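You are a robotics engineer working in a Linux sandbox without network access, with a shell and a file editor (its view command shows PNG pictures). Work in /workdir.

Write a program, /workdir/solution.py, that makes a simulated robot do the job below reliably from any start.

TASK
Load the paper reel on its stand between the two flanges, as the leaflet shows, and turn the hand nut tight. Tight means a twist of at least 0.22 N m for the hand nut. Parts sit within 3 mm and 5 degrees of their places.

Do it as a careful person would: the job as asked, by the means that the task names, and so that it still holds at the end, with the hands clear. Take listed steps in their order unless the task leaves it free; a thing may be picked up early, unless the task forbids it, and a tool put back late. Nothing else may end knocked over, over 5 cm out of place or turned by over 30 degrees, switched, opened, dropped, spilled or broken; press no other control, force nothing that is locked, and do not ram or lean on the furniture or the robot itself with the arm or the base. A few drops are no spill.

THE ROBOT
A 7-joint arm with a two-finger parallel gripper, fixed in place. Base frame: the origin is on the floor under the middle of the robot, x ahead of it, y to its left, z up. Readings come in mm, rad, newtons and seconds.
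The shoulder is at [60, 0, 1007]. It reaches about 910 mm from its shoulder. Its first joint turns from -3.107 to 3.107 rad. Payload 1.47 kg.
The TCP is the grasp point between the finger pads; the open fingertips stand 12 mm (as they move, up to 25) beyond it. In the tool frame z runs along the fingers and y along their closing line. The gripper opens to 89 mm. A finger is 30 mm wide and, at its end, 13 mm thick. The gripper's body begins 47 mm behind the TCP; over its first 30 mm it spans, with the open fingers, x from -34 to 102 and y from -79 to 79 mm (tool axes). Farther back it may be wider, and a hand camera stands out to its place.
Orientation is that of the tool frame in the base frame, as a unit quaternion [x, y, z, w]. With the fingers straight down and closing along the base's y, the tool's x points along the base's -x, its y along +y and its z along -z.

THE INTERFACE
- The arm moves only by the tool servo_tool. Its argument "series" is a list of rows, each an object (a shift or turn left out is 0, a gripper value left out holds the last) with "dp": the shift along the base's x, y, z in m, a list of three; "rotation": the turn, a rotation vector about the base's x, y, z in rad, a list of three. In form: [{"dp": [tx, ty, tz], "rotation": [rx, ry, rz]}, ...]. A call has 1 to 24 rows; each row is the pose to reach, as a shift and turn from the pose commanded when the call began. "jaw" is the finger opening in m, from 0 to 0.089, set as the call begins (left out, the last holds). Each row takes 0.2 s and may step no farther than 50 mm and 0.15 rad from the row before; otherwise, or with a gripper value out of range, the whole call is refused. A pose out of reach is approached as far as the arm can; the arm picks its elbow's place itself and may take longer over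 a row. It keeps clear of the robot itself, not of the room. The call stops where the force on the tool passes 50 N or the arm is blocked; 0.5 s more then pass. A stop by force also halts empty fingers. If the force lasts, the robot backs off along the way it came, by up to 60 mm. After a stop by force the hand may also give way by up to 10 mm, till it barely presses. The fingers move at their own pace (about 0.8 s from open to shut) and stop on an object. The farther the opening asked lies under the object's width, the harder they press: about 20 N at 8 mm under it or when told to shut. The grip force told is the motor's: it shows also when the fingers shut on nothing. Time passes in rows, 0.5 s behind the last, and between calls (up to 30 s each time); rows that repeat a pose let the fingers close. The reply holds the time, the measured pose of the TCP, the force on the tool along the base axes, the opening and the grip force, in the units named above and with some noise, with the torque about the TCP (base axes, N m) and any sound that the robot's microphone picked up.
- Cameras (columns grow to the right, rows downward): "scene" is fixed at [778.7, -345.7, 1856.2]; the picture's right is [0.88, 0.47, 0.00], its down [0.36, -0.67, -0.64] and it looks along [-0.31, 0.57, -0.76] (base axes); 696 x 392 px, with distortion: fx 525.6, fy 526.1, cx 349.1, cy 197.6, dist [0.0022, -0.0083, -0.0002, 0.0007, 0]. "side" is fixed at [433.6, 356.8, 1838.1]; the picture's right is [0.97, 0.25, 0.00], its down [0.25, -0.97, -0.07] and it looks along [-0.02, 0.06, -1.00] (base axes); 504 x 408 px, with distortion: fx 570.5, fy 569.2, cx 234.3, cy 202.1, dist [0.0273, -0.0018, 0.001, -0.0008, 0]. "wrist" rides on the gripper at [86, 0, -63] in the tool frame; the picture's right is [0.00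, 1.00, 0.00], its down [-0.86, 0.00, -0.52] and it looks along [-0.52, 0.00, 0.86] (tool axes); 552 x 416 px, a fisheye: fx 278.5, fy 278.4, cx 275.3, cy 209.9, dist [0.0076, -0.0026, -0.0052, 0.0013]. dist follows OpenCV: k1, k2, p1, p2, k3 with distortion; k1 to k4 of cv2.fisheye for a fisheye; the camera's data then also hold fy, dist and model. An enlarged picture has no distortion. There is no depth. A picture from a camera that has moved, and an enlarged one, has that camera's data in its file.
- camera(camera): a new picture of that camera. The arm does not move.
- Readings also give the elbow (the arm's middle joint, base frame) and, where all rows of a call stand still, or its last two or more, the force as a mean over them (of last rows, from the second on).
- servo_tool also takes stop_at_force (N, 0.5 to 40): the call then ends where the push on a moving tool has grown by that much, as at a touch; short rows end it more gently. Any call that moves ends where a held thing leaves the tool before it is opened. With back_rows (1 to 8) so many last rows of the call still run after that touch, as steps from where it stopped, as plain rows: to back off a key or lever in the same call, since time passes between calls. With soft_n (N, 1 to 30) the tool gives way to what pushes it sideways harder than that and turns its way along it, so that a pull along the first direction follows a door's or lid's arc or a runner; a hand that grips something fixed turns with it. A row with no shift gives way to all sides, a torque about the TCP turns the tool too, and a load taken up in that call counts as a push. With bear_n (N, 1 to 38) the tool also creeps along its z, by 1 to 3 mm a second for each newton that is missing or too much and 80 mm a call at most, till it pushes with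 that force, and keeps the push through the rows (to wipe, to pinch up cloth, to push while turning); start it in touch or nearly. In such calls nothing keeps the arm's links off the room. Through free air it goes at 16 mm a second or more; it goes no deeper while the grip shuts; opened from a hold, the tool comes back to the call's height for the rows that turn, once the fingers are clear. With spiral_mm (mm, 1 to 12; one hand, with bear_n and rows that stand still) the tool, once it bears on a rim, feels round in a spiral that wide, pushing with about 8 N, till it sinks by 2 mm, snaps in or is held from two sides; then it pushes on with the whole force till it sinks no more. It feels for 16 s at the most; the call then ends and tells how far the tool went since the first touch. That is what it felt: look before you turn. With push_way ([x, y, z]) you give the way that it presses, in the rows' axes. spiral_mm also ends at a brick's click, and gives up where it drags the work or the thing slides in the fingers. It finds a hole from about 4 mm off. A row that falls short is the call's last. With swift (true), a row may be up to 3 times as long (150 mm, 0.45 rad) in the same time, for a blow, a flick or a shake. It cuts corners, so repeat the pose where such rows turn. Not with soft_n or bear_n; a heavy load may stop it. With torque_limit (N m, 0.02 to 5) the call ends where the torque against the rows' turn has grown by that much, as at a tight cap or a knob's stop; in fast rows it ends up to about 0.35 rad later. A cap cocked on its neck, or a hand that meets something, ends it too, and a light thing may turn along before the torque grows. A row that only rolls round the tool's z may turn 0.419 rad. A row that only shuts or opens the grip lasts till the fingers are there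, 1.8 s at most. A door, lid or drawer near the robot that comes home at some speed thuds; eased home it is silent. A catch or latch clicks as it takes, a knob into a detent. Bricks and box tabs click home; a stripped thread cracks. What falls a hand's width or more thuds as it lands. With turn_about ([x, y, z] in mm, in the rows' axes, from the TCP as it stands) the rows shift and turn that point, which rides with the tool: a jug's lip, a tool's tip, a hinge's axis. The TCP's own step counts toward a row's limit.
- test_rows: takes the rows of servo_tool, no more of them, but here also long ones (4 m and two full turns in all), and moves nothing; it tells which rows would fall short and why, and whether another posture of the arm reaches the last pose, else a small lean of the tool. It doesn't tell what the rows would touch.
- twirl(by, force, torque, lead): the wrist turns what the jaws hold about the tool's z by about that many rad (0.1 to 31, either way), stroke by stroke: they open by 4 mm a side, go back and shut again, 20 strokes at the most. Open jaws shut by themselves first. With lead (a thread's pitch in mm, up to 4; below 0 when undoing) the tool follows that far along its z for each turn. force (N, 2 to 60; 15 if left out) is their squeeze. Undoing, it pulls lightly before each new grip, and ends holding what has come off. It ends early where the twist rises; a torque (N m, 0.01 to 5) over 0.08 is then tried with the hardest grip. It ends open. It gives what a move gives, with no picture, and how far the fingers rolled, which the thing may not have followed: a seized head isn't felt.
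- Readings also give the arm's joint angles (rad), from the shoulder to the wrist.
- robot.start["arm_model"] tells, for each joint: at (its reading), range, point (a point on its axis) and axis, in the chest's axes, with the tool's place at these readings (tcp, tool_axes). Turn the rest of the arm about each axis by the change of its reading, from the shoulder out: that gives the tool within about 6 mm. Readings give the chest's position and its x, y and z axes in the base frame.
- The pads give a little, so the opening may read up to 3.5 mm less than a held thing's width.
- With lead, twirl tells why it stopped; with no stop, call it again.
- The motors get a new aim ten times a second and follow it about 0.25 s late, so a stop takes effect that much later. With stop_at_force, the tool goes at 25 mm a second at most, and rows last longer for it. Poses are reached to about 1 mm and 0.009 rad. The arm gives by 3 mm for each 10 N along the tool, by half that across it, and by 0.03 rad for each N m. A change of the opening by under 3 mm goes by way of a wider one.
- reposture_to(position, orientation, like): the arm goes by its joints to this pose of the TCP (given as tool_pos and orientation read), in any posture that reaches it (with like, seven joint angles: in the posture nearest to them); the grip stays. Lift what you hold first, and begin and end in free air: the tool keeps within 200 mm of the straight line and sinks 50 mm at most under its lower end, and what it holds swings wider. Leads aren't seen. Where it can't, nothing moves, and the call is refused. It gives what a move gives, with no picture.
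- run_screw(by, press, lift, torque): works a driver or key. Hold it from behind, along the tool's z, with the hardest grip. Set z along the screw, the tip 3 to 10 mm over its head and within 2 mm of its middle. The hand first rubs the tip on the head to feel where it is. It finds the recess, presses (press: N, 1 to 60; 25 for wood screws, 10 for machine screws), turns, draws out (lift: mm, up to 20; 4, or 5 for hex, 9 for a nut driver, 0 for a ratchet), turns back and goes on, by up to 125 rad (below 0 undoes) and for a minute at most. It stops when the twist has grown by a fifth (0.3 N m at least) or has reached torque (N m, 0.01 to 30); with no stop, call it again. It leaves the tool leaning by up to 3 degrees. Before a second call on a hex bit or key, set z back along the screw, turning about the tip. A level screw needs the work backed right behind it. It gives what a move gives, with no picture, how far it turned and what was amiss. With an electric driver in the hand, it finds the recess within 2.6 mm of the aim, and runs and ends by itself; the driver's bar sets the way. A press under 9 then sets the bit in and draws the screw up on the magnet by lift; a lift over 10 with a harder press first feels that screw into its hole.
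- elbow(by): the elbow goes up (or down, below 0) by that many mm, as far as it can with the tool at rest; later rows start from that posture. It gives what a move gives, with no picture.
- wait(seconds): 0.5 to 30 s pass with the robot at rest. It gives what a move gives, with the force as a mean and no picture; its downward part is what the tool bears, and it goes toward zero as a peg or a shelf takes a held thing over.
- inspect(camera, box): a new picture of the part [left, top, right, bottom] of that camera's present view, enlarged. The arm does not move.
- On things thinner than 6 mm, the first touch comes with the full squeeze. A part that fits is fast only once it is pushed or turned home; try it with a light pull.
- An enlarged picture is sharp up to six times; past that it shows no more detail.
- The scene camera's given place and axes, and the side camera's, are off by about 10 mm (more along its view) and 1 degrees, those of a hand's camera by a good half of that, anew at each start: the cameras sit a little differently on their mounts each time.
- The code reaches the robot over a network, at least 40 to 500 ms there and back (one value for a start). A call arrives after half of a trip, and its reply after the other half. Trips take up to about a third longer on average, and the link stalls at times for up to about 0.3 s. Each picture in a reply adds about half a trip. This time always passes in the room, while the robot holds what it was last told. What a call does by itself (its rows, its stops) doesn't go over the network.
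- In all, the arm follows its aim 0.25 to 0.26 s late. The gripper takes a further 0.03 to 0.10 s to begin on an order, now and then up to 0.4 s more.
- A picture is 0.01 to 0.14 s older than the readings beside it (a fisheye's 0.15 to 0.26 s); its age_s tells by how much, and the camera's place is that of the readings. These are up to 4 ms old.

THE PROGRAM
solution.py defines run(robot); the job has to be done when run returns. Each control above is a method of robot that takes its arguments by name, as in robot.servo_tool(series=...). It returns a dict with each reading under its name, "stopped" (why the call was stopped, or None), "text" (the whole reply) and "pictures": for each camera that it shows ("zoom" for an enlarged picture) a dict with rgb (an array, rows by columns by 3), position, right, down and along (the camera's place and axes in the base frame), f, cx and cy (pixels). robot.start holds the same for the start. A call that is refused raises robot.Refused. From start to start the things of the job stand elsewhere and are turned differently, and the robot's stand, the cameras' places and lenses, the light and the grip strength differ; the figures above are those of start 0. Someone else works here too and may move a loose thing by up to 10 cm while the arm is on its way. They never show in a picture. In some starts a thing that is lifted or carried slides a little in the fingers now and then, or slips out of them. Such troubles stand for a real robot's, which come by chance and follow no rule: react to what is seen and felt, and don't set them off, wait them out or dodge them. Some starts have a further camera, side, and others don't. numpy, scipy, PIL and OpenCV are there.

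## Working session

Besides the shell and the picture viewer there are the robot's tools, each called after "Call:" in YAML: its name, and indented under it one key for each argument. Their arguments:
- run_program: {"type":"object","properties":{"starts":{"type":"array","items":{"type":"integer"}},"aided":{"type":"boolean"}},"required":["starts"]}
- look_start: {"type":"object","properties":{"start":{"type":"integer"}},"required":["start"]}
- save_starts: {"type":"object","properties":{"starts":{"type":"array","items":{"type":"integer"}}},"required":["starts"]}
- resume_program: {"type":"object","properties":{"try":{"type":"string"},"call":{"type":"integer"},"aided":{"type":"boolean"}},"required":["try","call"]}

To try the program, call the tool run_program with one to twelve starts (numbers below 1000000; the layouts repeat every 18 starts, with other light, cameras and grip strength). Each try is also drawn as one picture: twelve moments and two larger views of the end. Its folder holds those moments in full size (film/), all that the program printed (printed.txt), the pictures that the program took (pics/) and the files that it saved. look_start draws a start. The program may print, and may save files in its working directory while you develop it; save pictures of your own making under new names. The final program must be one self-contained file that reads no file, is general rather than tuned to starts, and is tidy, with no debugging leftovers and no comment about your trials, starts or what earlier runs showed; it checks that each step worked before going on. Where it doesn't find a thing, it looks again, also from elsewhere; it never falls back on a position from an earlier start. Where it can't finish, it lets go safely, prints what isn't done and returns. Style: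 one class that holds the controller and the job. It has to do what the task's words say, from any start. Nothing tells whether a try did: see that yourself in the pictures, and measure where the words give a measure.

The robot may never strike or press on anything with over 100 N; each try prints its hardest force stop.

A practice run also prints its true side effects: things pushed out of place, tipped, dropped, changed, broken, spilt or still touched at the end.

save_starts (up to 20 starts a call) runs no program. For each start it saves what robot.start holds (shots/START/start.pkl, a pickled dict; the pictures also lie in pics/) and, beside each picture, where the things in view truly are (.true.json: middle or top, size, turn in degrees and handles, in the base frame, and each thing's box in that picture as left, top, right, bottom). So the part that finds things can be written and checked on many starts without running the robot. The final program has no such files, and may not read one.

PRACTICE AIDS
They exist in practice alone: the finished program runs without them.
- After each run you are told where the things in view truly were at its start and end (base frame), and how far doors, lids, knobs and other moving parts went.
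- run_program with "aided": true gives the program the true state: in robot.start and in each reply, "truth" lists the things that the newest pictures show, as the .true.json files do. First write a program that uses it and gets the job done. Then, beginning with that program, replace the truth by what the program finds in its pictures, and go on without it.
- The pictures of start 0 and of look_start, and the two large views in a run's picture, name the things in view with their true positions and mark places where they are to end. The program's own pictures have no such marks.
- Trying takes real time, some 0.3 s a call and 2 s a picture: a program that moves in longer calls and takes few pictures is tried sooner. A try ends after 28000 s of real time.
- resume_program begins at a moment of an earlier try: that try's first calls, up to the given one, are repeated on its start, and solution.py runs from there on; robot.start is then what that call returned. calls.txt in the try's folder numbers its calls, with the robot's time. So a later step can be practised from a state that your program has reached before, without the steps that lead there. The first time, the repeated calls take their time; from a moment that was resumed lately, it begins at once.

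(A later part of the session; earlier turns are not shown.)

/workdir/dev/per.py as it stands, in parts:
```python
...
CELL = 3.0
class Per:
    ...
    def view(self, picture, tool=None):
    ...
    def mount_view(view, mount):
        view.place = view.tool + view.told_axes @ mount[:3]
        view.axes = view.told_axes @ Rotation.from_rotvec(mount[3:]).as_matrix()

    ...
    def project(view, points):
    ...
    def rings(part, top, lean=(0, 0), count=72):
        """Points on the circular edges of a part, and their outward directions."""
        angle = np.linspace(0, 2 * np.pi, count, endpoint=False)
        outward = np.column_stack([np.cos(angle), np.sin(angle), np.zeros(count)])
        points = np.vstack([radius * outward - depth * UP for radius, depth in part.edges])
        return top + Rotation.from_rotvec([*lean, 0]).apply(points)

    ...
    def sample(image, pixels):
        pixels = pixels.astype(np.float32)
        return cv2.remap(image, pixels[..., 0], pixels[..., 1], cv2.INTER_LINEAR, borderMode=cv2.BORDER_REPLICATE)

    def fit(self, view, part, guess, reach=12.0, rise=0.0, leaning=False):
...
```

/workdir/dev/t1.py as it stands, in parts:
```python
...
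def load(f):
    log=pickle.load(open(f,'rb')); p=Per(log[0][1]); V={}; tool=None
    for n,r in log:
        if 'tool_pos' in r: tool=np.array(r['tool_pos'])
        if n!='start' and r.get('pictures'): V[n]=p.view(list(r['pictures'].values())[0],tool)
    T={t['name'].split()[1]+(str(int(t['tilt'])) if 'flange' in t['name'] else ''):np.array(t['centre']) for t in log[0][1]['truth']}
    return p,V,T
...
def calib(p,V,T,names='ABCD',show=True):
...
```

```bash
cd /workdir; cat > dev/t2.py <<'E'
from t1 import *
for f in sorted(glob.glob('/workdir/runs/01[23]_start*/log.pkl'))[:4]+glob.glob('/workdir/runs/013_start117/log.pkl'):
    log=pickle.load(open(f,'rb'))
    print(f)
    for n,r in log:
        if 'tool_pos' in r: tool=np.array(r['tool_pos']); R=Rotation.from_quat(r['orientation'])
        if r.get('pictures') and n[-2:]!='f1':
            c=r['pictures'].get('wrist') or r['pictures']['zoom']
            A=Rotation.from_matrix(np.column_stack([c['right'],c['down'],c['along']]))
            print('  ',n.ljust(8),c['position']-tool-R.apply([86,0,-63]),(R.inv()*A).as_rotvec()*1000,c['f'],c['cx'],c['cy'],c['age_s'])
E
python3 dev/t2.py
```

```text
/workdir/runs/012_start108/log.pkl
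   start    [-1.4  -0.35  0.7 ] [-424.48 -425.86 1527.07] 278.5 275.3 209.9 0.206
   A        [-1.1   0.08  0.87] [-427.36 -424.44 1529.21] 278.5 275.3 209.9 0.222
   A_f0     [-1.2   0.18  0.87] [-427.27 -423.67 1528.5 ] 911.5 794.4 168.5 0.21
   B        [-0.96  0.15  0.71] [-427.09 -424.74 1528.9 ] 278.5 275.3 209.9 0.195
   B_f0     [-0.96  0.15  0.71] [-427.1  -424.61 1529.14] 280.2 600.6 600.6 0.209
   C        [-1.34 -0.2   0.9 ] [-424.19 -426.11 1526.88] 278.5 275.3 209.9 0.221
   C_f0     [-1.44 -0.2   1.  ] [-424.09 -426.2  1526.6 ] 665.6 499.7 -214.9 0.201
   D        [-1.3  -0.16  0.44] [-426.83 -424.15 1528.42] 278.5 275.3 209.9 0.197
   D_plate  [-1.5  -0.06  0.34] [-426.93 -423.91 1528.26] 697.7 275.3 280.0 0.22
   D_tip    [-1.5  -0.06  0.34] [-427.08 -423.72 1528.24] 1520.0 274.7 278.3 0.211
   D_f0     [-1.5  -0.06  0.34] [-427.17 -423.63 1528.21] 435.3 749.1 127.1 0.201
/workdir/runs/012_start109/log.pkl
   start    [-0.2 -1.   0.6] [-426.85 -426.12 1529.76] 278.5 275.3 209.9 0.242
   A        [ 0.09 -0.86  0.81] [-425.17 -425.4  1528.31] 278.5 275.3 209.9 0.212
   A_f0     [-0.31 -0.66  0.91] [-425.22 -424.98 1527.73] 886.9 787.9 125.5 0.238
   B        [ 0.06 -0.82  0.83] [-425.37 -424.25 1530.1 ] 278.5 275.3 209.9 0.213
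   B_f0     [-0.04 -0.82  0.73] [-425.28 -424.4  1530.27] 504.3 640.4 591.5 0.223
   C        [ 0.04 -1.13  0.7 ] [-426.45 -425.6  1530.28] 278.5 275.3 209.9 0.234
   C_f0     [ 0.14 -1.13  0.7 ] [-426.54 -425.61 1530.24] 646.3 472.5 -157.9 0.21
   D        [-0.29 -1.08  0.54] [-425.41 -424.29 1530.03] 278.5 275.3 209.9 0.215
   D_plate  [-0.29 -1.18  0.44] [-425.74 -424.07 1530.16] 697.7 278.3 274.0 0.225
   D_tip    [-0.29 -1.18  0.34] [-425.87 -424.08 1530.12] 1518.0 286.1 272.3 0.212
   D_f0     [-0.29 -1.18  0.34] [-426.09 -424.   1530.05] 483.5 717.0 142.5 0.238
/workdir/runs/012_start110/log.pkl
   start    [-0.2 -1.1  0.7] [-426.93 -425.04 1528.29] 278.5 275.3 209.9 0.208
   A        [-0.16 -0.81  0.39] [-425.08 -427.37 1528.14] 278.5 275.3 209.9 0.179
   A_f0     [-0.16 -0.71  0.29] [-425.2  -427.88 1527.2 ] 990.0 670.9 281.8 0.182
   B        [ 0.14 -0.8   0.8 ] [-425.06 -424.04 1529.32] 278.5 275.3 209.9 0.193
   B_f0     [ 0.14 -0.8   0.9 ] [-425.1  -423.65 1529.86] 547.4 564.2 597.0 0.206
   C        [ 0.67 -1.3   0.75] [-426.58 -427.75 1529.85] 278.5 275.3 209.9 0.193
   C_f0     [ 0.67 -1.3   0.75] [-426.69 -427.77 1529.36] 606.9 504.1 -97.2 0.207
   D        [ 0.42 -1.2   0.64] [-424.84 -426.58 1529.87] 278.5 275.3 209.9 0.204
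   D_plate  [ 0.42 -1.2   0.74] [-424.87 -426.27 1530.07] 697.7 278.3 276.9 0.194
   D_tip    [ 0.42 -1.3   0.74] [-424.81 -426.03 1530.07] 1518.0 286.1 266.6 0.207
   D_f0     [ 0.32 -1.3   0.74] [-424.77 -425.88 1530.07] 531.2 687.0 222.0 0.187
/workdir/runs/012_start111/log.pkl
   start    [-0.7  0.5  0.6] [-425.94 -426.6  1528.34] 278.5 275.3 209.9 0.257
   A        [-0.18  0.68  0.4 ] [-427.01 -424.53 1529.08] 278.5 275.3 209.9 0.231
   A_f0     [-0.48  0.58  0.2 ] [-426.17 -424.12 1528.61] 920.7 747.9 127.9 0.236
   B        [-0.41  0.92  0.64] [-426.03 -425.18 1528.51] 278.5 275.3 209.9 0.255
   B_f0     [-0.41  0.82  0.84] [-426.03 -424.83 1528.97] 537.0 674.0 498.5 0.255
   C        [-0.24  0.53  0.7 ] [-427.09 -424.87 1528.15] 278.5 275.3 209.9 0.235
   C_f0     [-0.24  0.53  0.7 ] [-427.18 -424.87 1527.9 ] 675.1 335.0 -154.9 0.258
   D        [-0.57  1.13  0.8 ] [-426.56 -424.51 1529.04] 278.5 275.3 209.9 0.257
   D_plate  [-0.67  1.33  0.9 ] [-426.42 -424.04 1528.81] 694.0 278.2 278.4 0.257
   D_tip    [-0.77  1.43  1.  ] [-426.43 -423.72 1528.79] 1502.6 283.2 275.1 0.246
   D_f0     [-0.77  1.43  1.1 ] [-426.45 -423.58 1528.85] 479.0 677.1 54.0 0.236
/workdir/runs/013_start117/log.pkl
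   start    [0.7 0.8 0.9] [-427.25 -425.79 1528.39] 278.5 275.3 209.9 0.189
   A        [0.51 0.95 0.43] [-423.01 -423.55 1528.01] 278.5 275.3 209.9 0.215
   A_f0     [0.61 0.95 0.43] [-422.95 -423.89 1527.9 ] 911.5 804.2 248.0 0.184
   B        [0.58 1.01 0.69] [-426.17 -423.1  1528.69] 278.5 275.3 209.9 0.206
   B_f0     [0.48 0.91 0.69] [-426.29 -422.99 1528.98] 459.1 654.1 631.3 0.201
   C        [0.74 0.7  0.54] [-425.03 -425.95 1529.16] 278.5 275.3 209.9 0.211
   C_f0     [0.84 0.8  0.44] [-425.5  -426.06 1528.71] 634.9 547.1 -185.7 0.185
   D        [0.83 0.67 0.64] [-423.71 -424.3  1528.54] 278.5 275.3 209.9 0.188
   D_plate  [0.73 0.67 0.84] [-423.65 -423.93 1528.57] 692.8 282.8 269.5 0.205
   D_tip    [0.73 0.67 0.84] [-423.64 -423.82 1528.56] 1500.7 294.3 247.1 0.203
   D_f0     [0.73 0.67 0.84] [-423.67 -423.81 1528.66] 444.8 756.0 164.3 0.191
```

```bash
cd /workdir; cat > dev/t3.py <<'E'
from t1 import *
import os
def getobs(f):
    log=pickle.load(open(f,'rb')); p,V,T=load(f); P=calib(p,V,T,show=False); O=[]
    for n,r in log:
        if 'tool_pos' in r: tool=np.array(r['tool_pos']); R=Rotation.from_quat(r['orientation'])
        if n[1:3]=='_f':
            v=V[n]; k=int(n[-1]); g=p.fit(v,rim,P[k],reach=4,rise=4)
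            if g.agree[0]>.45: O.append(dict(n=n,k=k,q=(g.top-v.place)@v.axes,tool=tool,R=R.as_matrix(),told=np.array(r['pictures']['zoom']['position']),A=v.told_axes,agree=g.agree[0]))
    return O,T,P
if not os.path.exists('/tmp/obs.pkl'): pickle.dump({f:getobs(f) for f in sorted(glob.glob('/workdir/runs/01[23]_start*/log.pkl'))},open('/tmp/obs.pkl','wb'))
D=pickle.load(open('/tmp/obs.pkl','rb'))
for mode in ('told','told+f','told+w','told+f+w','toolR'):
  Z=[];RM=[];XY=[];W=[]
  for f,(O,T,P) in D.items():
    C=Rotation.from_matrix([o['R'].T@o['A'] for o in O]).mean().as_matrix()
    def res(x):
        r=[]
        for o in O:
            A=o['R']@C if mode=='toolR' else o['A']
            if '+w' in mode: A=Rotation.from_rotvec(x[13:16]).as_matrix()@A
            q=o['q']*[1,1,1+x[12]*('+f' in mode)]
            r.append(o['told']+A@(x[:3]+Rotation.from_rotvec(x[3:6]).apply(q))-x[6+3*o['k']:9+3*o['k']])
        return np.r_[np.ravel(r),x[12:]*20]
    x=least_squares(res,np.r_[np.zeros(6),P[0],P[1],0,0,0,0],loss='soft_l1',f_scale=.3,x_scale=[1]*3+[.01]*3+[1]*6+[.01]*4).x
    Z.append((x[8]+x[11])/2-763); RM.append(res(x)[:-4].std()); XY.append(np.r_[x[6:8]-T['flange0'][:2],x[9:11]-T['flange180'][:2]]); W.append(x[12:]*1000)
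  print(mode,'z',np.round(Z,1),'\n   rms',np.round(RM,2),'xy',np.std(XY),np.std(W,0),np.mean(W,0))
E
python3 dev/t3.py
```

```text
told z [-1.7 -0.4 -0.1  0.1 -1.  -0.   0.8  1.2 -1.  -1.2  0.6  1.3 -0.6  0.9  0.8  1.8  1.7  1.  -0.5  1.5] 
   rms [0.21 0.11 0.17 0.2  0.13 0.12 0.09 0.12 0.16 0.37 0.09 0.11 0.11 0.1  0.15 0.13 0.11 0.14 0.1  0.11] xy 0.9127216910466609 [0. 0. 0. 0.] [0. 0. 0. 0.]
told+f z [-1.6 -0.4 -0.1  0.2 -1.  -0.   0.7  1.2 -1.  -3.9  0.6  1.3 -0.5  0.9  0.9  1.7  1.9  1.  -0.5  1.5] 
   rms [0.21 0.1  0.13 0.18 0.13 0.11 0.08 0.12 0.16 0.23 0.07 0.11 0.1  0.1  0.14 0.12 0.1  0.14 0.09 0.1 ] xy 1.1287545984431648 [2.28 0.   0.   0.  ] [-0.23  0.    0.    0.  ]
told+w z [-1.6 -0.5 -0.6  0.2 -1.   0.4  0.7  1.5 -0.1 -2.3  0.6  1.  -0.4  0.9  1.   1.6  1.9  0.9 -0.8  1.6] 
   rms [0.17 0.09 0.14 0.19 0.08 0.09 0.06 0.09 0.07 0.35 0.06 0.07 0.08 0.08 0.11 0.08 0.11 0.12 0.08 0.08] xy 1.3283857584426841 [0.   2.26 1.55 2.62] [-0.    0.23 -0.36  0.22]
told+f+w z [-1.5 -0.5 -0.5  0.3 -1.   0.5  0.6  1.4  0.1 -4.1  0.6  1.  -0.3  0.9  1.1  1.5  2.1  0.9 -0.8  1.6] 
   rms [0.17 0.09 0.1  0.17 0.08 0.08 0.06 0.09 0.06 0.21 0.04 0.06 0.07 0.08 0.1  0.08 0.1  0.12 0.07 0.08] xy 1.6415090680751296 [2.1  2.25 1.51 2.62] [-0.24  0.3  -0.35  0.13]
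toolR z [ 0.6  1.8  0.8  1.  -0.9  2.   4.1  2.1 -1.3 -3.5  2.   3.8 -0.1  1.   0.6  0.7  4.4  2.9 -0.4  2.5] 
   rms [0.2  0.16 0.22 0.22 0.21 0.2  0.19 0.19 0.15 0.37 0.13 0.24 0.26 0.13 0.25 0.24 0.14 0.25 0.24 0.14] xy 1.611126323690341 [0. 0. 0. 0.] [0. 0. 0. 0.]
```

```bash
cd /workdir; cat > dev/t4.py <<'E'
from t1 import *
ims=[]
for f in ['/workdir/runs/013_start117/log.pkl','/workdir/runs/012_start108/log.pkl']:
  p,V,T=load(f); P=calib(p,V,T)
  for n,v in V.items():
    if '_f' in n:
        k=int(n[-1]); g=p.fit(v,rim,P[k],reach=4,rise=4); print(n,g.top-P[k],g.agree,v.rgb.shape)
        im=v.rgb[:,:,::-1].copy()
        for u,r in zip(p.project(v,p.rings(rim,g.top)),g.res.ravel()): cv2.circle(im,tuple(np.round(u).astype(int)),2,(0,255,0) if 0<abs(r)<1 else (0,0,255),-1)
        c=np.zeros((552,552,3),np.uint8); c[:im.shape[0],:im.shape[1]]=im[:552,:552]; ims.append(cv2.resize(c,(460,460)))
cv2.imwrite('/tmp/m1.png',np.vstack([np.hstack(ims[i:i+4]) for i in range(0,8,4)]))
E
python3 dev/t4.py
```

```text
7 [-3.34 -1.3  -8.61] [-0.56  0.01 -0.44] err [-3.04 -2.54 -3.2 ] [ 4.68  0.13 -1.24] sc 0.0082 rms [0.54 0.38 0.75] max 2.02 agree 0.67
A_f0 [ 1.73 -0.93  3.43] [0.96] (552, 552, 3)
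A_f1 [-1.3   2.02  3.52] [0.78] (552, 552, 3)
B_f0 [ 1.49 -0.22  2.49] [1.] (552, 552, 3)
B_f1 [-1.19  2.57  2.55] [1.] (552, 552, 3)
C_f0 [0.66 0.02 0.11] [0.32] (552, 552, 3)
C_f1 [-2.07  1.79  2.84] [1.] (552, 552, 3)
D_f0 [ 1.62 -0.13  2.68] [1.] (552, 552, 3)
D_f1 [-0.29  1.83  1.51] [0.6] (552, 552, 3)
8 [ 1.3   4.76 11.85] [-0.08  0.48  0.16] err [ 1.43 -0.76 -3.48] [ 0.77  0.13 -2.95] sc -0.0005 rms [0.14 0.36 0.29] max 0.70 agree 0.53
A_f0 [-0.17 -0.51 -0.26] [0.89] (552, 552, 3)
A_f1 [ 0.07 -0.25 -0.31] [0.86] (552, 552, 3)
B_f0 [0.09 0.24 0.34] [1.] (552, 552, 3)
B_f1 [-0.12 -0.29 -0.24] [1.] (552, 552, 3)
C_f0 [-0.23 -0.12 -0.27] [0.53] (552, 552, 3)
C_f1 [ 0.36 -0.12 -0.55] [1.] (552, 552, 3)
D_f0 [ 0.13  0.28 -0.04] [0.82] (552, 552, 3)
D_f1 [0.11 0.53 0.21] [0.76] (552, 552, 3)
```

View /tmp/m1.png

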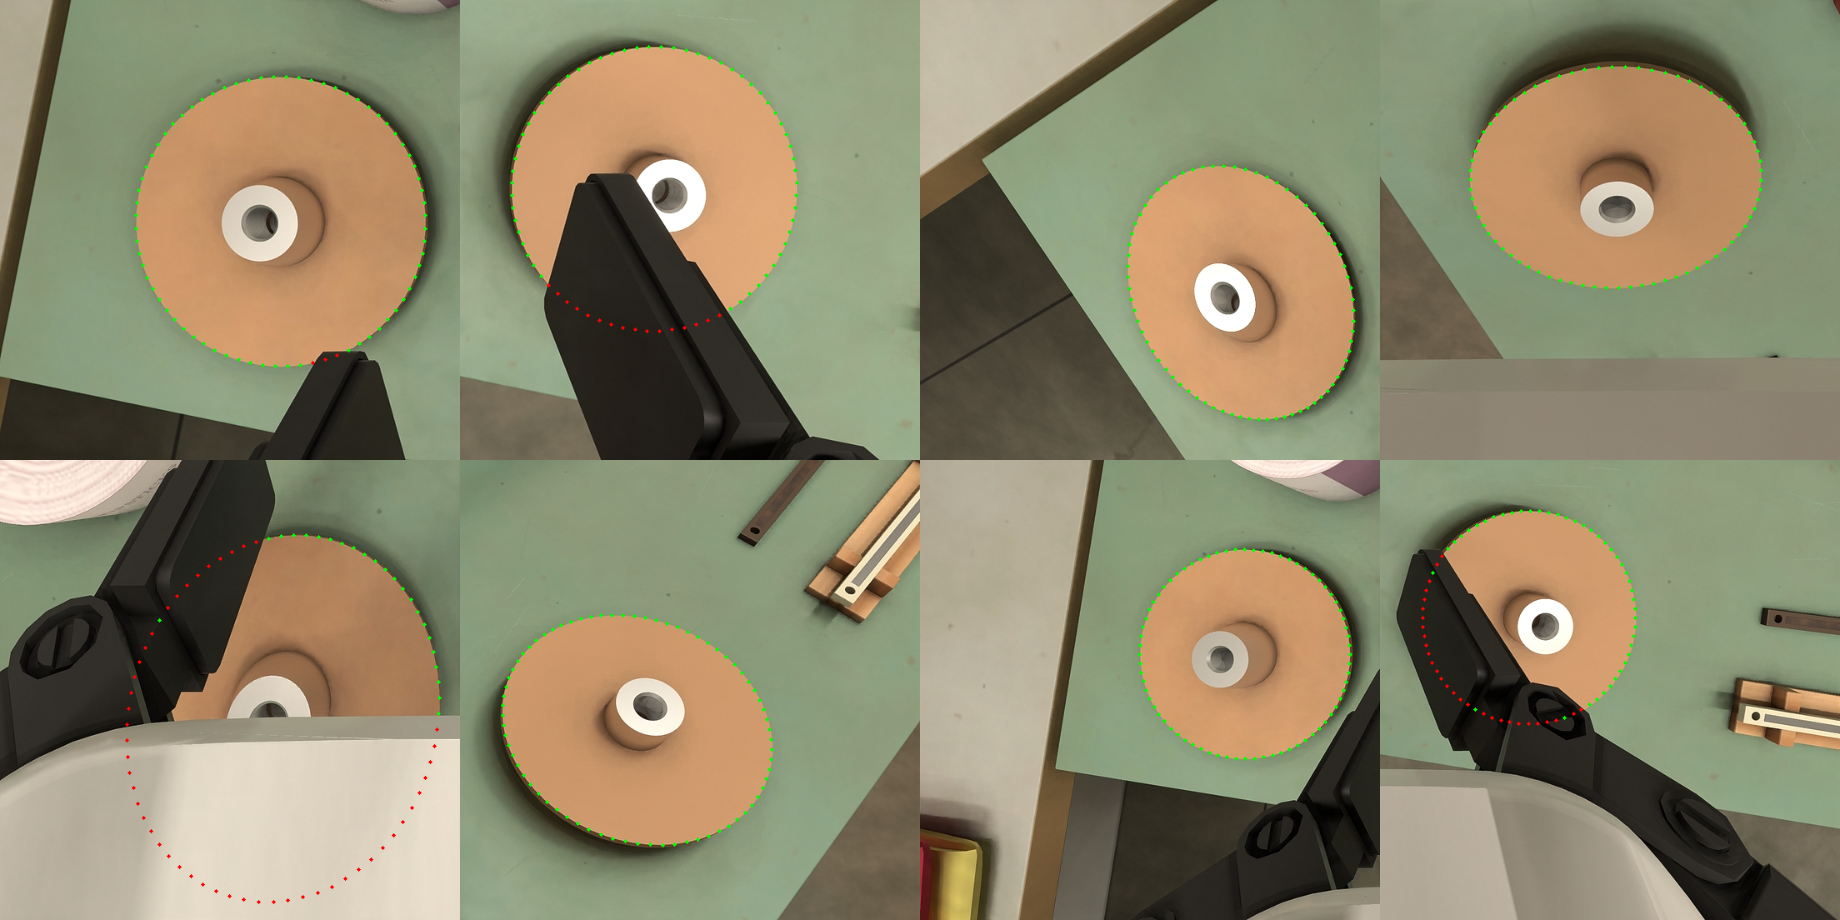

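```bash
cd /workdir; cat > dev/t5.py <<'E'
from t1 import *
D=pickle.load(open('/tmp/obs.pkl','rb'))
for f,(O,T,P) in D.items():
    if not any(s in f for s in ('117','108','111')): continue
    def res(x):
        return np.ravel([o['told']+o['A']@(x[:3]+Rotation.from_rotvec(x[3:6]).apply(o['q']))-x[6+3*o['k']:9+3*o['k']] for o in O])
    s=least_squares(res,np.r_[np.zeros(6),P[0],P[1]],loss='cauchy',f_scale=.2,x_scale=[1]*3+[.01]*3+[1]*6); x=s.x
    print(f,x, np.sqrt(np.diag(np.linalg.inv(s.jac.T@s.jac)))*.15)
    for o,r in zip(O,res(x).reshape(-1,3)): print(o['n'],r,o['agree'].round(2),o['q'])
E
python3 dev/t5.py; cat runs/013_start117/calls.txt | cut -c1-150
```

```text
/workdir/runs/012_start108/log.pkl [  0.9    4.08  10.42  -0.     0.01   0.01 195.04 533.2  757.39 530.91 250.18 763.37] [0.37 0.56 1.23 0.   0.   0.01 1.06 1.7  1.31 1.41 1.14 1.29]
A_f0 [-0.02 -0.05  0.01] 0.89 [-222.16   39.94  413.24]
A_f1 [ 0.12 -0.03  0.1 ] 0.86 [216.96  51.89 408.59]
B_f0 [0.1  0.59 0.08] 1.0 [-189.53 -156.78  269.55]
B_f1 [-0.17 -0.12 -0.03] 1.0 [ 51.39 190.82 389.07]
C_f0 [-0.12 -0.11  0.01] 0.53 [-75.67 222.99 252.68]
C_f1 [ 0.57  0.06 -0.06] 1.0 [ 154.6  -135.37  361.9 ]
D_f0 [ 0.03  0.52 -0.32] 0.82 [-243.84   62.45  274.39]
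D_f1 [-0.06  0.62  0.01] 0.76 [195.21  57.26 270.73]
/workdir/runs/012_start111/log.pkl [  3.69  -3.26  -4.39  -0.02  -0.01   0.   191.64 439.43 760.04 489.21 193.74 766.47] [0.46 0.31 1.15 0.   0.   0.   0.45 0.61 1.15 0.64 0.51 1.18]
A_f0 [-0.04 -0.37 -0.36] 0.89 [-195.79   55.42  429.86]
A_f1 [ 0.1  -0.09  0.05] 0.9 [189.73  41.84 421.33]
B_f0 [0.06 0.09 0.01] 0.97 [-174.75  -90.98  300.84]
B_f1 [-0.05 -0.16 -0.03] 1.0 [ 37.56 213.46 407.07]
C_f0 [-0.52 -0.12  0.  ] 0.72 [-20.7  191.38 280.65]
C_f1 [0.04 0.17 0.04] 1.0 [ 185.77 -123.17  367.31]
D_f0 [0.06 0.15 0.48] 0.82 [-182.71   90.27  289.54]
D_f1 [-0.08  0.48 -0.05] 0.74 [202.79  88.02 281.54]
/workdir/runs/013_start117/log.pkl [ -1.5    1.14  -7.93  -0.01  -0.    -0.   137.55 527.87 759.81 469.91 220.49 766.29] [0.82 1.06 1.37 0.   0.   0.01 1.47 2.32 1.31 2.1  1.54 1.74]
A_f0 [-0.05  0.02  0.35] 0.96 [-220.61    8.51  430.09]
A_f1 [-0.06  0.51  0.1 ] 0.78 [224.92  86.76 423.71]
B_f0 [-0.01 -0.04 -0.08] 1.0 [-165.22 -164.39  284.02]
B_f1 [ 0.06  0.01 -0.07] 1.0 [ 26.66 224.   415.73]
C_f1 [-0.03 -0.    0.01] 1.0 [ 205.99 -120.23  370.01]
D_f0 [ 0.07  0.02 -0.02] 1.0 [-238.88   44.74  290.02]
D_f1 [ 1.18 -0.47 -1.49] 0.6 [210.98 104.92 285.92]
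1 3.1 s servo_tool
2 5.2 s servo_tool
3 5.4 s camera
4 6.1 s inspect
5 6.4 s inspect
6 9.1 s servo_tool
7 9.3 s camera
8 9.7 s inspect
9 10.0 s inspect
10 14.1 s servo_tool
11 14.3 s camera
12 14.6 s inspect
13 14.9 s inspect
14 17.6 s servo_tool
15 17.8 s camera
16 18.1 s inspect
17 18.5 s inspect
18 18.8 s inspect
19 19.1 s inspect
```

```bash
cd /workdir; cat >> dev/per.py <<'E'

    def chart(self, view, height):
        """A picture laid out on a level plane, as tints relative to the bench's; NaN where unseen."""
        pixels = self.project(view, np.dstack([self.grid, np.full(self.workspace.shape, height)]))
        seen = ((pixels > 0) & (pixels < np.array(view.rgb.shape[1::-1]) - 1)).all(-1) & self.workspace
        red, green, blue = cv2.split(np.log(self.sample(cv2.GaussianBlur(view.rgb, (0, 0), 0.6), pixels).astype(np.float32) + 8))
        tints = np.dstack([red - green, blue - green, (red + green + blue) / 3])
        bench = seen & (np.abs(tints[..., :2].sum(-1) + 0.38) < 0.22) & (np.abs(red - blue) < 0.4) & (tints[..., 2] > 4)
        for _ in range(3):
            usual = np.median(tints[bench], 0)
            bench = seen & (np.abs(tints - usual) < [0.05, 0.05, 0.5]).all(-1)
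        tints -= usual
        tints[~seen] = 9
        return tints

    @staticmethod
    def likeness(tints, colour):
        middle, spread = np.float32(colour)
        return np.exp(-0.25 * (((tints - middle) / spread) ** 2).sum(-1) ** 2)

    @staticmethod
    def band(image, inner, outer):
        half = int(outer / CELL) + 1
        away = CELL * np.hypot(*np.mgrid[-half:half + 1, -half:half + 1])
        kernel = ((away >= inner) & (away <= outer)).astype(np.float32)
        return cv2.filter2D(image, -1, kernel / kernel.sum(), borderType=cv2.BORDER_CONSTANT)

    def spot(self, view, kind, height, count=3):
        tints = self.chart(view, height)
        like = np.max([self.likeness(tints, colour) for colour in kind.colours], 0)
        inner, outer = kind.face
        score = self.band(like, inner, outer) - self.band(like, kind.radius + 5, kind.radius + 14)
        if kind.hollow: score -= 0.5 * self.band(like, 0, 0.6 * inner)
        score *= np.minimum(1, 3 * self.band(self.likeness(tints, BENCH), kind.radius + 5, kind.radius + 20))
        found = []
        for _ in range(count):
            cell = np.unravel_index(score.argmax(), score.shape)
            found.append((np.array([*self.grid[cell], height]), score[cell]))
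            score[np.linalg.norm(self.grid - self.grid[cell], axis=-1) < 1.5 * kind.radius] = 0
        return found
BENCH=((0, 0, -0.1), (0.09, 0.09, 0.7))
N=SimpleNamespace
KINDS=dict(
 flange0=N(colours=[((.39,-.11,.1),(.17,.13,.45))],face=(35,78),radius=82,h=22,hollow=1),
 bush0=N(colours=[((.4,-.55,-.25),(.22,.3,.6)),((.2,-.25,.35),(.2,.25,.4))],face=(11,17),radius=19,h=14,hollow=1),
 collar0=N(colours=[((1,.04,-.35),(.5,.25,.6))],face=(11,19),radius=21,h=16,hollow=0),
 nut0=N(colours=[((.15,.12,-.85),(.16,.16,.55))],face=(7,17),radius=22,h=24,hollow=0),
 reel0=N(colours=[((.17,.17,.5),(.13,.13,.35))],face=(33,60),radius=64,h=60,hollow=1),
 plate=N(colours=[((-.03,.19,-.17),(.1,.1,.4))],face=(15,70),radius=85,h=12,hollow=0))
E
cat > dev/t6.py <<'E'
from t1 import *
S={}
for f in sorted(glob.glob('/workdir/runs/01[23]_start*/log.pkl')):
    p,V,T=load(f); P=calib(p,V,T,show=False)
    T={k if k[-1]=='0' else k+'0':v for k,v in T.items()}
    v=V['D_tip']; T['plate']=p.fit(v,N(edges=[(5.0,0)]),np.r_[v.place[:2],897],reach=22).top
    for vn in 'ABD':
      for k,kind in KINDS.items():
        c=p.spot(V[vn],kind,740+kind.h)
        tr=[T[k]]+([T['flange180']] if k=='flange0' else [])
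        d=[min(np.linalg.norm(x[0][:2]-t[:2]) for t in tr) for x in c]
        for t in tr:
            good=[(x[1],np.linalg.norm(x[0][:2]-t[:2])) for x in c if np.linalg.norm(x[0][:2]-t[:2])<25]
            bad=[x[1] for x,e in zip(c,d) if e>=25]
            S.setdefault((vn,k),[]).append((*(good[0] if good else (0,0)),max(bad)))
for k,v in S.items():
    v=np.array(v); print(k,'true',np.sort(v[:,0])[:8],'false',np.sort(v[:,2])[-4:],'err',np.sort(v[:,1])[-3:])
E
time python3 dev/t6.py
```

```text
('A', 'flange0') true [0.63 0.63 0.66 0.66 0.68 0.7  0.74 0.74] false [0.2  0.2  0.24 0.24] err [5.83 6.08 6.32]
('A', 'bush0') true [0.47 0.67 0.69 0.74 0.79 0.8  0.8  0.81] false [0.12 0.13 0.2  0.2 ] err [3.61 3.61 6.08]
('A', 'collar0') true [0.97 0.98 0.98 0.98 0.98 0.98 0.98 0.98] false [0.45 0.46 0.51 0.6 ] err [4.47 5.1  6.08]
('A', 'nut0') true [0.83 0.85 0.87 0.87 0.87 0.88 0.88 0.89] false [0.61 0.61 0.65 0.71] err [5.83 6.08 7.07]
('A', 'reel0') true [0.86 0.88 0.89 0.89 0.93 0.95 0.95 0.96] false [0.19 0.19 0.19 0.2 ] err [4.47 5.1  5.39]
('A', 'plate') true [0.63 0.66 0.67 0.67 0.73 0.78 0.78 0.79] false [0.12 0.13 0.14 0.14] err [5.66 5.95 7.27]
('B', 'flange0') true [0.66 0.74 0.79 0.8  0.8  0.81 0.82 0.83] false [0.22 0.22 0.24 0.24] err [7.21 7.28 7.62]
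('B', 'bush0') true [0.   0.2  0.72 0.76 0.77 0.78 0.79 0.82] false [0.08 0.1  0.1  0.11] err [6.32 8.25 9.22]
('B', 'collar0') true [0.   0.32 0.4  0.48 0.89 0.97 0.98 0.98] false [0.14 0.14 0.18 0.2 ] err [6.   6.   6.32]
('B', 'nut0') true [0.  0.  0.  0.  0.  0.  0.  0.5] false [0.6  0.61 0.61 0.62] err [ 8.54 10.05 20.25]
('B', 'reel0') true [0.39 0.52 0.53 0.57 0.62 0.63 0.69 0.69] false [0.22 0.22 0.23 0.23] err [7.62 7.81 8.06]
('B', 'plate') true [0.55 0.65 0.66 0.67 0.7  0.71 0.72 0.72] false [0.03 0.03 0.03 0.03] err [4.17 5.68 9.74]
('D', 'flange0') true [0.56 0.56 0.59 0.67 0.67 0.68 0.68 0.7 ] false [0.23 0.23 0.23 0.23] err [ 9.43 10.   12.65]
('D', 'bush0') true [0.73 0.77 0.78 0.8  0.8  0.82 0.84 0.85] false [0.09 0.11 0.12 0.12] err [3.61 5.1  6.08]
('D', 'collar0') true [0.94 0.98 0.98 0.98 0.98 0.98 0.98 0.98] false [0.17 0.18 0.19 0.2 ] err [4.12 4.24 6.08]
('D', 'nut0') true [0.82 0.85 0.86 0.87 0.87 0.87 0.87 0.87] false [0.6  0.63 0.68 0.74] err [5.   5.39 7.07]
('D', 'reel0') true [0.57 0.82 0.82 0.82 0.83 0.83 0.83 0.86] false [0.22 0.22 0.23 0.3 ] err [ 8.25  9.49 10.3 ]
('D', 'plate') true [0.6  0.63 0.64 0.66 0.75 0.77 0.77 0.77] false [0.03 0.03 0.04 0.04] err [3.75 4.81 5.08]
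real	2m48.466s
user	2m43.740s
sys	0m5.208s
```

```bash
cd /workdir; cat > dev/t7.py <<'E'
from t1 import *
log=pickle.load(open('/workdir/runs/005_start14/log.pkl','rb')); p=Per(log[0][1]); m=np.load('/tmp/m14.npy') if __import__('os').path.exists('/tmp/m14.npy') else None
print(m[:6])
O={'flange0':([268,469.,782],[(82,22),(20,0),(10,0)]),'flange180':([481,242.,782],[(82,16),(19,0),(10,0)]),'reel0':([382,600.,800],[(64,0),(28.3,0),(26,0)]),'bush0':([314,304.,754],[(18.3,0),(10,0)]),'collar0':([605,358.,756],[(20.3,0),(9.7,0)]),'nut0':([623,458.,764],[(15.3,0),(6.5,0)])}
for n,r in log:
    k=n[2:-2]
    if n[:2]=='z_' and k in O:
        c=r['pictures']['zoom']; v=p.view(c,np.array(c['position'])); p.mount_view(v,np.r_[m[:3],m[3:6]/100])
        part=N(edges=O[k][1]); g=p.fit(v,part,np.array(O[k][0]),reach=8)
        out=[]
        logs=cv2.GaussianBlur(np.log(v.rgb.astype(np.float32)+12),(0,0),.7)
        for rad,dep in part.edges:
            rs=np.arange(rad-3,rad+3,.05)
            pr=np.array([p.sample(logs,p.project(v,p.rings(N(edges=[(x,dep)]),g.top))[None])[0] for x in rs])
            s=np.median(np.linalg.norm(pr[4:]-pr[:-4],axis=-1),1); rr=rs[2:-2]
            pk=[i for i in range(3,len(s)-3) if s[i]==s[i-3:i+4].max() and s[i]>.25*s.max()]
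            out.append([(round(float(rr[i]),2),round(float(s[i]),2)) for i in pk])
        print(n,g.top,g.agree,round(g.score,2),out)
E
python3 dev/t7.py
```

```text
[-4.96  0.91  6.26  0.04  0.67 -0.69]
z_bush0_0 [313.58 303.08 757.97] [1.  0.5] 0.98 [[(18.3, 0.9), (18.8, 0.4)], [(8.4, 0.35), (9.85, 1.05)]]
z_flange0_0 [267.2  468.14 784.49] [1. 0. 1.] 0.78 [[(82.0, 0.14)], [(20.6, 0.26)], [(8.25, 0.21), (9.85, 0.22)]]
z_reel0_0 [381.76 598.78 800.29] [1. 0. 1.] 0.83 [[(64.0, 0.34)], [(25.9, 0.37), (28.9, 0.28)], [(25.9, 0.37)]]
z_flange180_0 [480.59 241.62 784.39] [1. 0. 1.] 0.58 [[(82.0, 0.12)], [(20.05, 0.27)], [(8.3, 0.2), (9.9, 0.21)]]
z_collar0_0 [602.19 356.19 768.96] [0.74 1.  ] 0.68 [[(19.75, 0.2), (20.25, 0.29)], [(8.0, 0.19), (9.65, 0.29)]]
z_nut0_0 [622.89 457.92 766.37] [0.78 0.67] 0.84 [[(15.3, 0.18), (15.85, 0.18)], [(6.4, 0.6)]]
z_bush0_1 [313.36 302.6  757.99] [1.   0.58] 0.97 [[(18.35, 0.81), (18.75, 0.42)], [(8.55, 0.3), (9.85, 0.97)]]
z_flange0_1 [267.08 467.82 784.61] [1. 0. 1.] 0.78 [[(81.95, 0.13)], [(20.6, 0.27)], [(8.3, 0.2), (9.95, 0.23)]]
z_reel0_1 [381.38 599.06 802.37] [1. 0. 1.] 0.6 [[(64.05, 0.35)], [(25.9, 0.37), (28.85, 0.29)], [(25.9, 0.37)]]
z_flange180_1 [480.2  241.25 783.93] [1. 0. 1.] 0.62 [[(82.0, 0.11)], [(20.1, 0.29)], [(8.3, 0.16), (9.9, 0.24)]]
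z_collar0_1 [603.16 355.56 767.58] [0.76 1.  ] 0.86 [[(19.75, 0.28), (20.3, 0.3)], [(8.0, 0.23), (9.65, 0.37)]]
z_nut0_1 [622.39 456.17 772.95] [0.69 0.61] 0.76 [[(14.85, 0.27), (15.3, 0.47)], [(6.35, 0.38)]]
z_bush0_2 [315.52 302.83 756.94] [0.86 0.97] 0.95 [[(18.35, 0.4), (19.1, 0.1)], [(9.9, 0.58)]]
z_flange0_2 [268.21 468.04 784.26] [1.   0.29 1.  ] 0.79 [[(81.9, 0.09)], [(20.6, 0.21)], [(9.95, 0.23)]]
z_reel0_2 [381.74 599.13 801.65] [0.86 0.   1.  ] 0.69 [[(64.0, 0.19)], [(25.85, 0.31), (28.9, 0.26)], [(25.85, 0.31)]]
z_flange180_2 [481.73 241.33 784.51] [1. 0. 1.] 0.62 [[(81.95, 0.09)], [(20.15, 0.22)], [(9.85, 0.25)]]
```

Create /workdir/solution.py:
```python
"""Loads the paper reel on its stand between the two flanges and turns the hand nut tight.

The leaflet's order, from the bottom up: bush, flange (cone up), reel, flange (cone down),
brake collar, hand nut. Lengths are in mm, angles in rad, places in the base frame.
"""
from types import SimpleNamespace as Record

import cv2
import numpy as np
from scipy.optimize import least_squares
from scipy.spatial.transform import Rotation

UP = np.array([0.0, 0.0, 1.0])
CAMERA = np.array([86.0, 0.0, -63.0])  # nominal place of the wrist camera in the tool frame
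CELL = 3.0                             # size of a cell of the bench map
PLATE, SPINDLE = 12.0, 156.5           # top of the stand's plate and spindle over the bench
TIGHT = 0.35                           # N m for the hand nut; the job asks for 0.22
TILTS = (0.0, 0.2, 0.35, 0.5, 0.62, 0.73)

# Colours are (middle, spread) of log red/green, log blue/green and log brightness,
# each relative to the bench.
GREEN = ((0.0, 0.0, -0.1), (0.09, 0.09, 0.7))
BLUE = ((-0.03, 0.19, -0.17), (0.1, 0.1, 0.4))
TAN = ((0.39, -0.11, 0.1), (0.17, 0.13, 0.45))
BRONZE = ((0.4, -0.55, -0.25), (0.22, 0.3, 0.6))
GLINT = ((0.2, -0.25, 0.35), (0.2, 0.25, 0.4))
WHITE = ((0.17, 0.17, 0.5), (0.13, 0.13, 0.35))
RED = ((1.0, 0.04, -0.35), (0.5, 0.25, 0.6))
BLACK = ((0.15, 0.12, -0.85), (0.16, 0.16, 0.55))

# face: inner and outer radius of the coloured ring; edges: circles as (radius, depth under the
# top), a hole's radius below 0; solids: cylinders as (radius, height); seat: height of the foot
# over the bench when loaded; width, level, side: what the pads hold, how high over the foot and
# how far from the axis; tilts: the hand's tilts that can thread the part, the best one first.
PARTS = (
    dict(name="bush", colours=(BRONZE, GLINT), face=(11, 17), radius=19, height=14, seat=12,
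         edges=((18.5, 0), (-10, 0)), solids=((19, 14),), width=38, level=3, side=0,
         tilts=(0.73,)),
    dict(name="lower flange", colours=(TAN,), face=(35, 78), radius=82, height=42, seat=26,
         edges=((82, 22), (20.6, 0), (-10, 0)), solids=((82, 20), (26, 42)), width=50, level=20,
         side=0, tilts=(0.73,)),
    dict(name="reel", colours=(WHITE,), face=(33, 60), radius=64, height=60, seat=46,
         edges=((64, 0), (-28.9, 0)), solids=((64, 60),), width=43, level=40, side=42.5,
         tilts=(0.35, 0.5, 0.2, 0.0)),
    dict(name="upper flange", colours=(TAN,), face=(35, 78), radius=82, height=42, seat=84,
         edges=((82, 16), (20.1, 0), (-10, 0)), solids=((82, 26), (20, 42)), width=40, level=28.5,
         side=0, tilts=(0.5, 0.35, 0.62, 0.2, 0.73, 0.0)),
    dict(name="brake collar", colours=(RED,), face=(11, 19), radius=21, height=16, seat=126,
         edges=((20.5, 0), (-10, 0)), solids=((21, 16),), width=42, level=3, side=0,
         tilts=(0.62, 0.5, 0.73, 0.35, 0.2)),
    dict(name="hand nut", colours=(BLACK,), face=(7, 17), radius=23, height=24, seat=142,
         edges=((15.5, 0), (-6.6, 0)), solids=((23, 24),), width=44, level=6, side=0,
         tilts=(0.62, 0.5, 0.73, 0.35)),
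)
STAND = Record(colours=(BLUE,), face=(15, 70), radius=85)
TIP = Record(edges=((5.0, 0),), radius=5)
RIM = Record(edges=((82.0, 0),), radius=82)


class ReelLoader:
    """The controller and the job. A step that fails raises RuntimeError and is tried anew."""

    def __init__(self, robot):
        self.robot = robot
        self.reading = robot.start
        self.shoulder = np.array(robot.start["chest position"]) + robot.start["arm_model"]["point"][0]
        self.bench = 740.0
        self.spindle = None
        self.parts = [Record(**part, top=None, loaded=False) for part in PARTS]
        self.bush, self.lower, self.reel, self.upper, self.collar, self.nut = self.parts
        self.held = None
        self.lens = robot.start["pictures"]["wrist"]
        self.lens_turn = self.turn.inv() * self.picture_turn(self.lens)
        self.lens_shift = self.lens["position"] - self.place - self.turn.apply(CAMERA)
        self.mount = np.zeros(6)
        self.set_map(self.shoulder, 950)

    # ------------------------------------------------------------------ moving

    @property
    def place(self):
        return np.array(self.reading["tool_pos"], float)

    @property
    def turn(self):
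        return Rotation.from_quat(self.reading["orientation"])

    @property
    def opening(self):
        return self.reading["gripper_width"]

    def heading(self, point):
        return np.arctan2(*(point - self.shoulder)[1::-1])

    def attitude(self, point, twist=0.0, tilt=0.0):
        """Fingers down with the camera on the far side, then tilted outward and twisted."""
        return Rotation.from_euler("ZY", [self.heading(point) + np.pi + twist, np.pi + tilt])

    def twist(self, point, turn):
        closing = turn.apply([0, 1, 0])
        return (np.arctan2(closing[1], closing[0]) - self.heading(point) + 1.5 * np.pi) % (2 * np.pi) - np.pi

    def servo(self, rows, **options):
        self.reading = self.robot.servo_tool(series=rows, **options)
        stopped = self.reading["stopped"]
        if stopped and "left the tool" in stopped:
            name = self.held.part.name if self.held else "part"
            self.held = None
            raise RuntimeError(f"the {name} slipped out of the fingers")
        return stopped

    def move(self, place, turn=None, pace=30.0):
        """Goes through free air in a straight line, starting and ending gently."""
        shift = place - self.place
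        spin = np.zeros(3) if turn is None else (turn * self.turn.inv()).as_rotvec()
        count = int(max(np.linalg.norm(shift), 335 * np.linalg.norm(spin)) / pace) + 1
        if count > 23:
            self.move(self.place + shift / 2, Rotation.from_rotvec(spin / 2) * self.turn, pace)
            return self.move(place, turn, pace)
        shares = [*(1 - np.cos(np.linspace(0, np.pi, count + 1)[1:])) / 2, 1]
        stopped = self.servo([dict(dp=list(shift * s / 1000), rotation=list(spin * s)) for s in shares])
        if stopped or np.linalg.norm(place - self.place) > 8:
            raise RuntimeError(f"the arm did not get there ({stopped or 'out of reach'})")

    def settle(self, place, turn=None, pace=30.0):
        """Moves, then trims what is left."""
        self.move(place, turn, pace)
        for _ in range(3):
            if np.linalg.norm(place - self.place) < 0.45:
                break
            self.move(place)

    def feel(self, place, force, pace=5.0):
        """Goes slowly toward a place; tells whether it touched something on the way."""
        shift = place - self.place
        count = min(24, int(np.linalg.norm(shift) / pace) + 1)
        rows = [dict(dp=list(shift * row / count / 1000)) for row in range(1, count + 1)]
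        return bool(self.servo(rows, stop_at_force=force))

    def jaw(self, opening, shift=(0, 0, 0), rows=4):
        self.servo([dict(dp=list(np.array(shift) / 1000))] * rows, jaw=min(opening, 89) / 1000)

    def travel(self, place, turn):
        """Goes up, across above the spindle's tip, and down."""
        pace = 20.0 if self.held else 30.0
        under = self.place[2] - self.held_top()[2] + self.held.part.height if self.held else 30
        level = self.bench + SPINDLE + 18 + max(under, 30)
        if self.place[2] < level - 3:
            self.move(np.r_[self.place[:2], level], pace=pace)
        over = np.r_[place[:2], max(place[2], level)]
        twist = self.twist(place, turn) - self.twist(self.place, self.turn)
        if abs(twist) > 2:
            middle = (self.place + over) / 2
            swing = twist / 2 + self.heading(middle) - self.heading(self.place)
            self.move(middle, Rotation.from_rotvec(swing * UP) * self.turn, pace)
        self.move(over, turn, pace)
        if place[2] < level:
            self.move(place, pace=pace)

    def aim(self, target, distance, twist=0.0, tilt=0.54):
        """Puts the wrist camera at a distance from a target, looking at it."""
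        turn = self.attitude(target, twist, tilt)
        self.travel(target - distance * (turn * self.lens_turn).apply(UP) - turn.apply(CAMERA), turn)

    def beside(self, point, outward, left):
        heading = self.heading(point)
        return point + Rotation.from_rotvec(heading * UP).apply([outward, left, 0])

    # ------------------------------------------------------------------ pictures

    @staticmethod
    def picture_turn(picture):
        return Rotation.from_matrix(np.column_stack([picture["right"], picture["down"], picture["along"]]))

    def view(self, picture, on_wrist=True):
        view = Record(rgb=picture["rgb"], fisheye=picture.get("model") == "fisheye",
                      dist=picture.get("dist"), middle=np.array([picture["cx"], picture["cy"]]),
                      focal=np.array([picture["f"], picture.get("fy", picture["f"])]),
                      told_place=np.array(picture["position"]) - on_wrist * self.lens_shift,
                      told_turn=self.picture_turn(picture))
        return self.mounted(view, on_wrist * self.mount)

    @staticmethod
    def mounted(view, mount):
        """Corrects a view for how the camera really sits on its mount."""
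        view.place = view.told_place + view.told_turn.apply(mount[:3])
        view.axes = (view.told_turn * Rotation.from_rotvec(mount[3:])).as_matrix()
        return view

    def look(self, camera="wrist"):
        return self.view(self.robot.camera(camera=camera)["pictures"][camera], camera == "wrist")

    def zoom(self, point, radius):
        """An enlarged wrist picture of what lies within a radius of a point."""
        whole = self.view(self.lens)
        whole.told_place, whole.told_turn = self.place + self.turn.apply(CAMERA), self.turn * self.lens_turn
        pixels = self.project(self.mounted(whole, self.mount), self.rings(Record(edges=((radius, 0),)), point))
        size = np.array(whole.rgb.shape[1::-1])
        first = np.clip(pixels.min(0), 0, size - 40)
        box = np.r_[first, np.clip(pixels.max(0), first + 40, size)]
        return self.view(self.robot.inspect(camera="wrist", box=[int(edge) for edge in box])["pictures"]["zoom"])

    @staticmethod
    def project(view, points):
        ray = (points - view.place) @ view.axes
        side, depth = ray[..., :2], ray[..., 2:]
        if view.fisheye:
            off = np.linalg.norm(side, axis=-1, keepdims=True) + 1e-9
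            angle = np.minimum(np.arctan2(off, depth), 1.4)
            flat = side / off * angle * np.polyval([*view.dist[::-1], 1], angle ** 2)
        else:
            flat = side / np.maximum(depth, 1.0)
        return view.middle + view.focal * flat

    @staticmethod
    def sample(image, pixels):
        pixels = pixels.astype(np.float32)
        return cv2.remap(image, pixels[..., 0], pixels[..., 1], cv2.INTER_LINEAR,
                         borderMode=cv2.BORDER_REPLICATE)

    # ------------------------------------------------------------------ finding things by colour

    def set_map(self, middle, half):
        steps = np.arange(-half, half, CELL)
        self.grid = middle[:2] + np.dstack(np.meshgrid(steps, steps))
        away = np.linalg.norm(self.grid - self.shoulder[:2], axis=-1)
        self.workspace = (away > 250) & (away < 1000)

    def on_map(self, layer, points):
        cells = np.clip(np.rint((points[..., :2] - self.grid[0, 0]) / CELL).astype(int), 0, len(layer) - 1)
        return layer[cells[..., 1], cells[..., 0]]

    def chart(self, view, height):
        """A picture laid out on a level plane, in colours relative to the bench's."""
        pixels = self.project(view, np.dstack([self.grid, np.full(self.workspace.shape, height)]))
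        seen = ((pixels > 0) & (pixels < np.array(view.rgb.shape[1::-1]) - 1)).all(-1) & self.workspace
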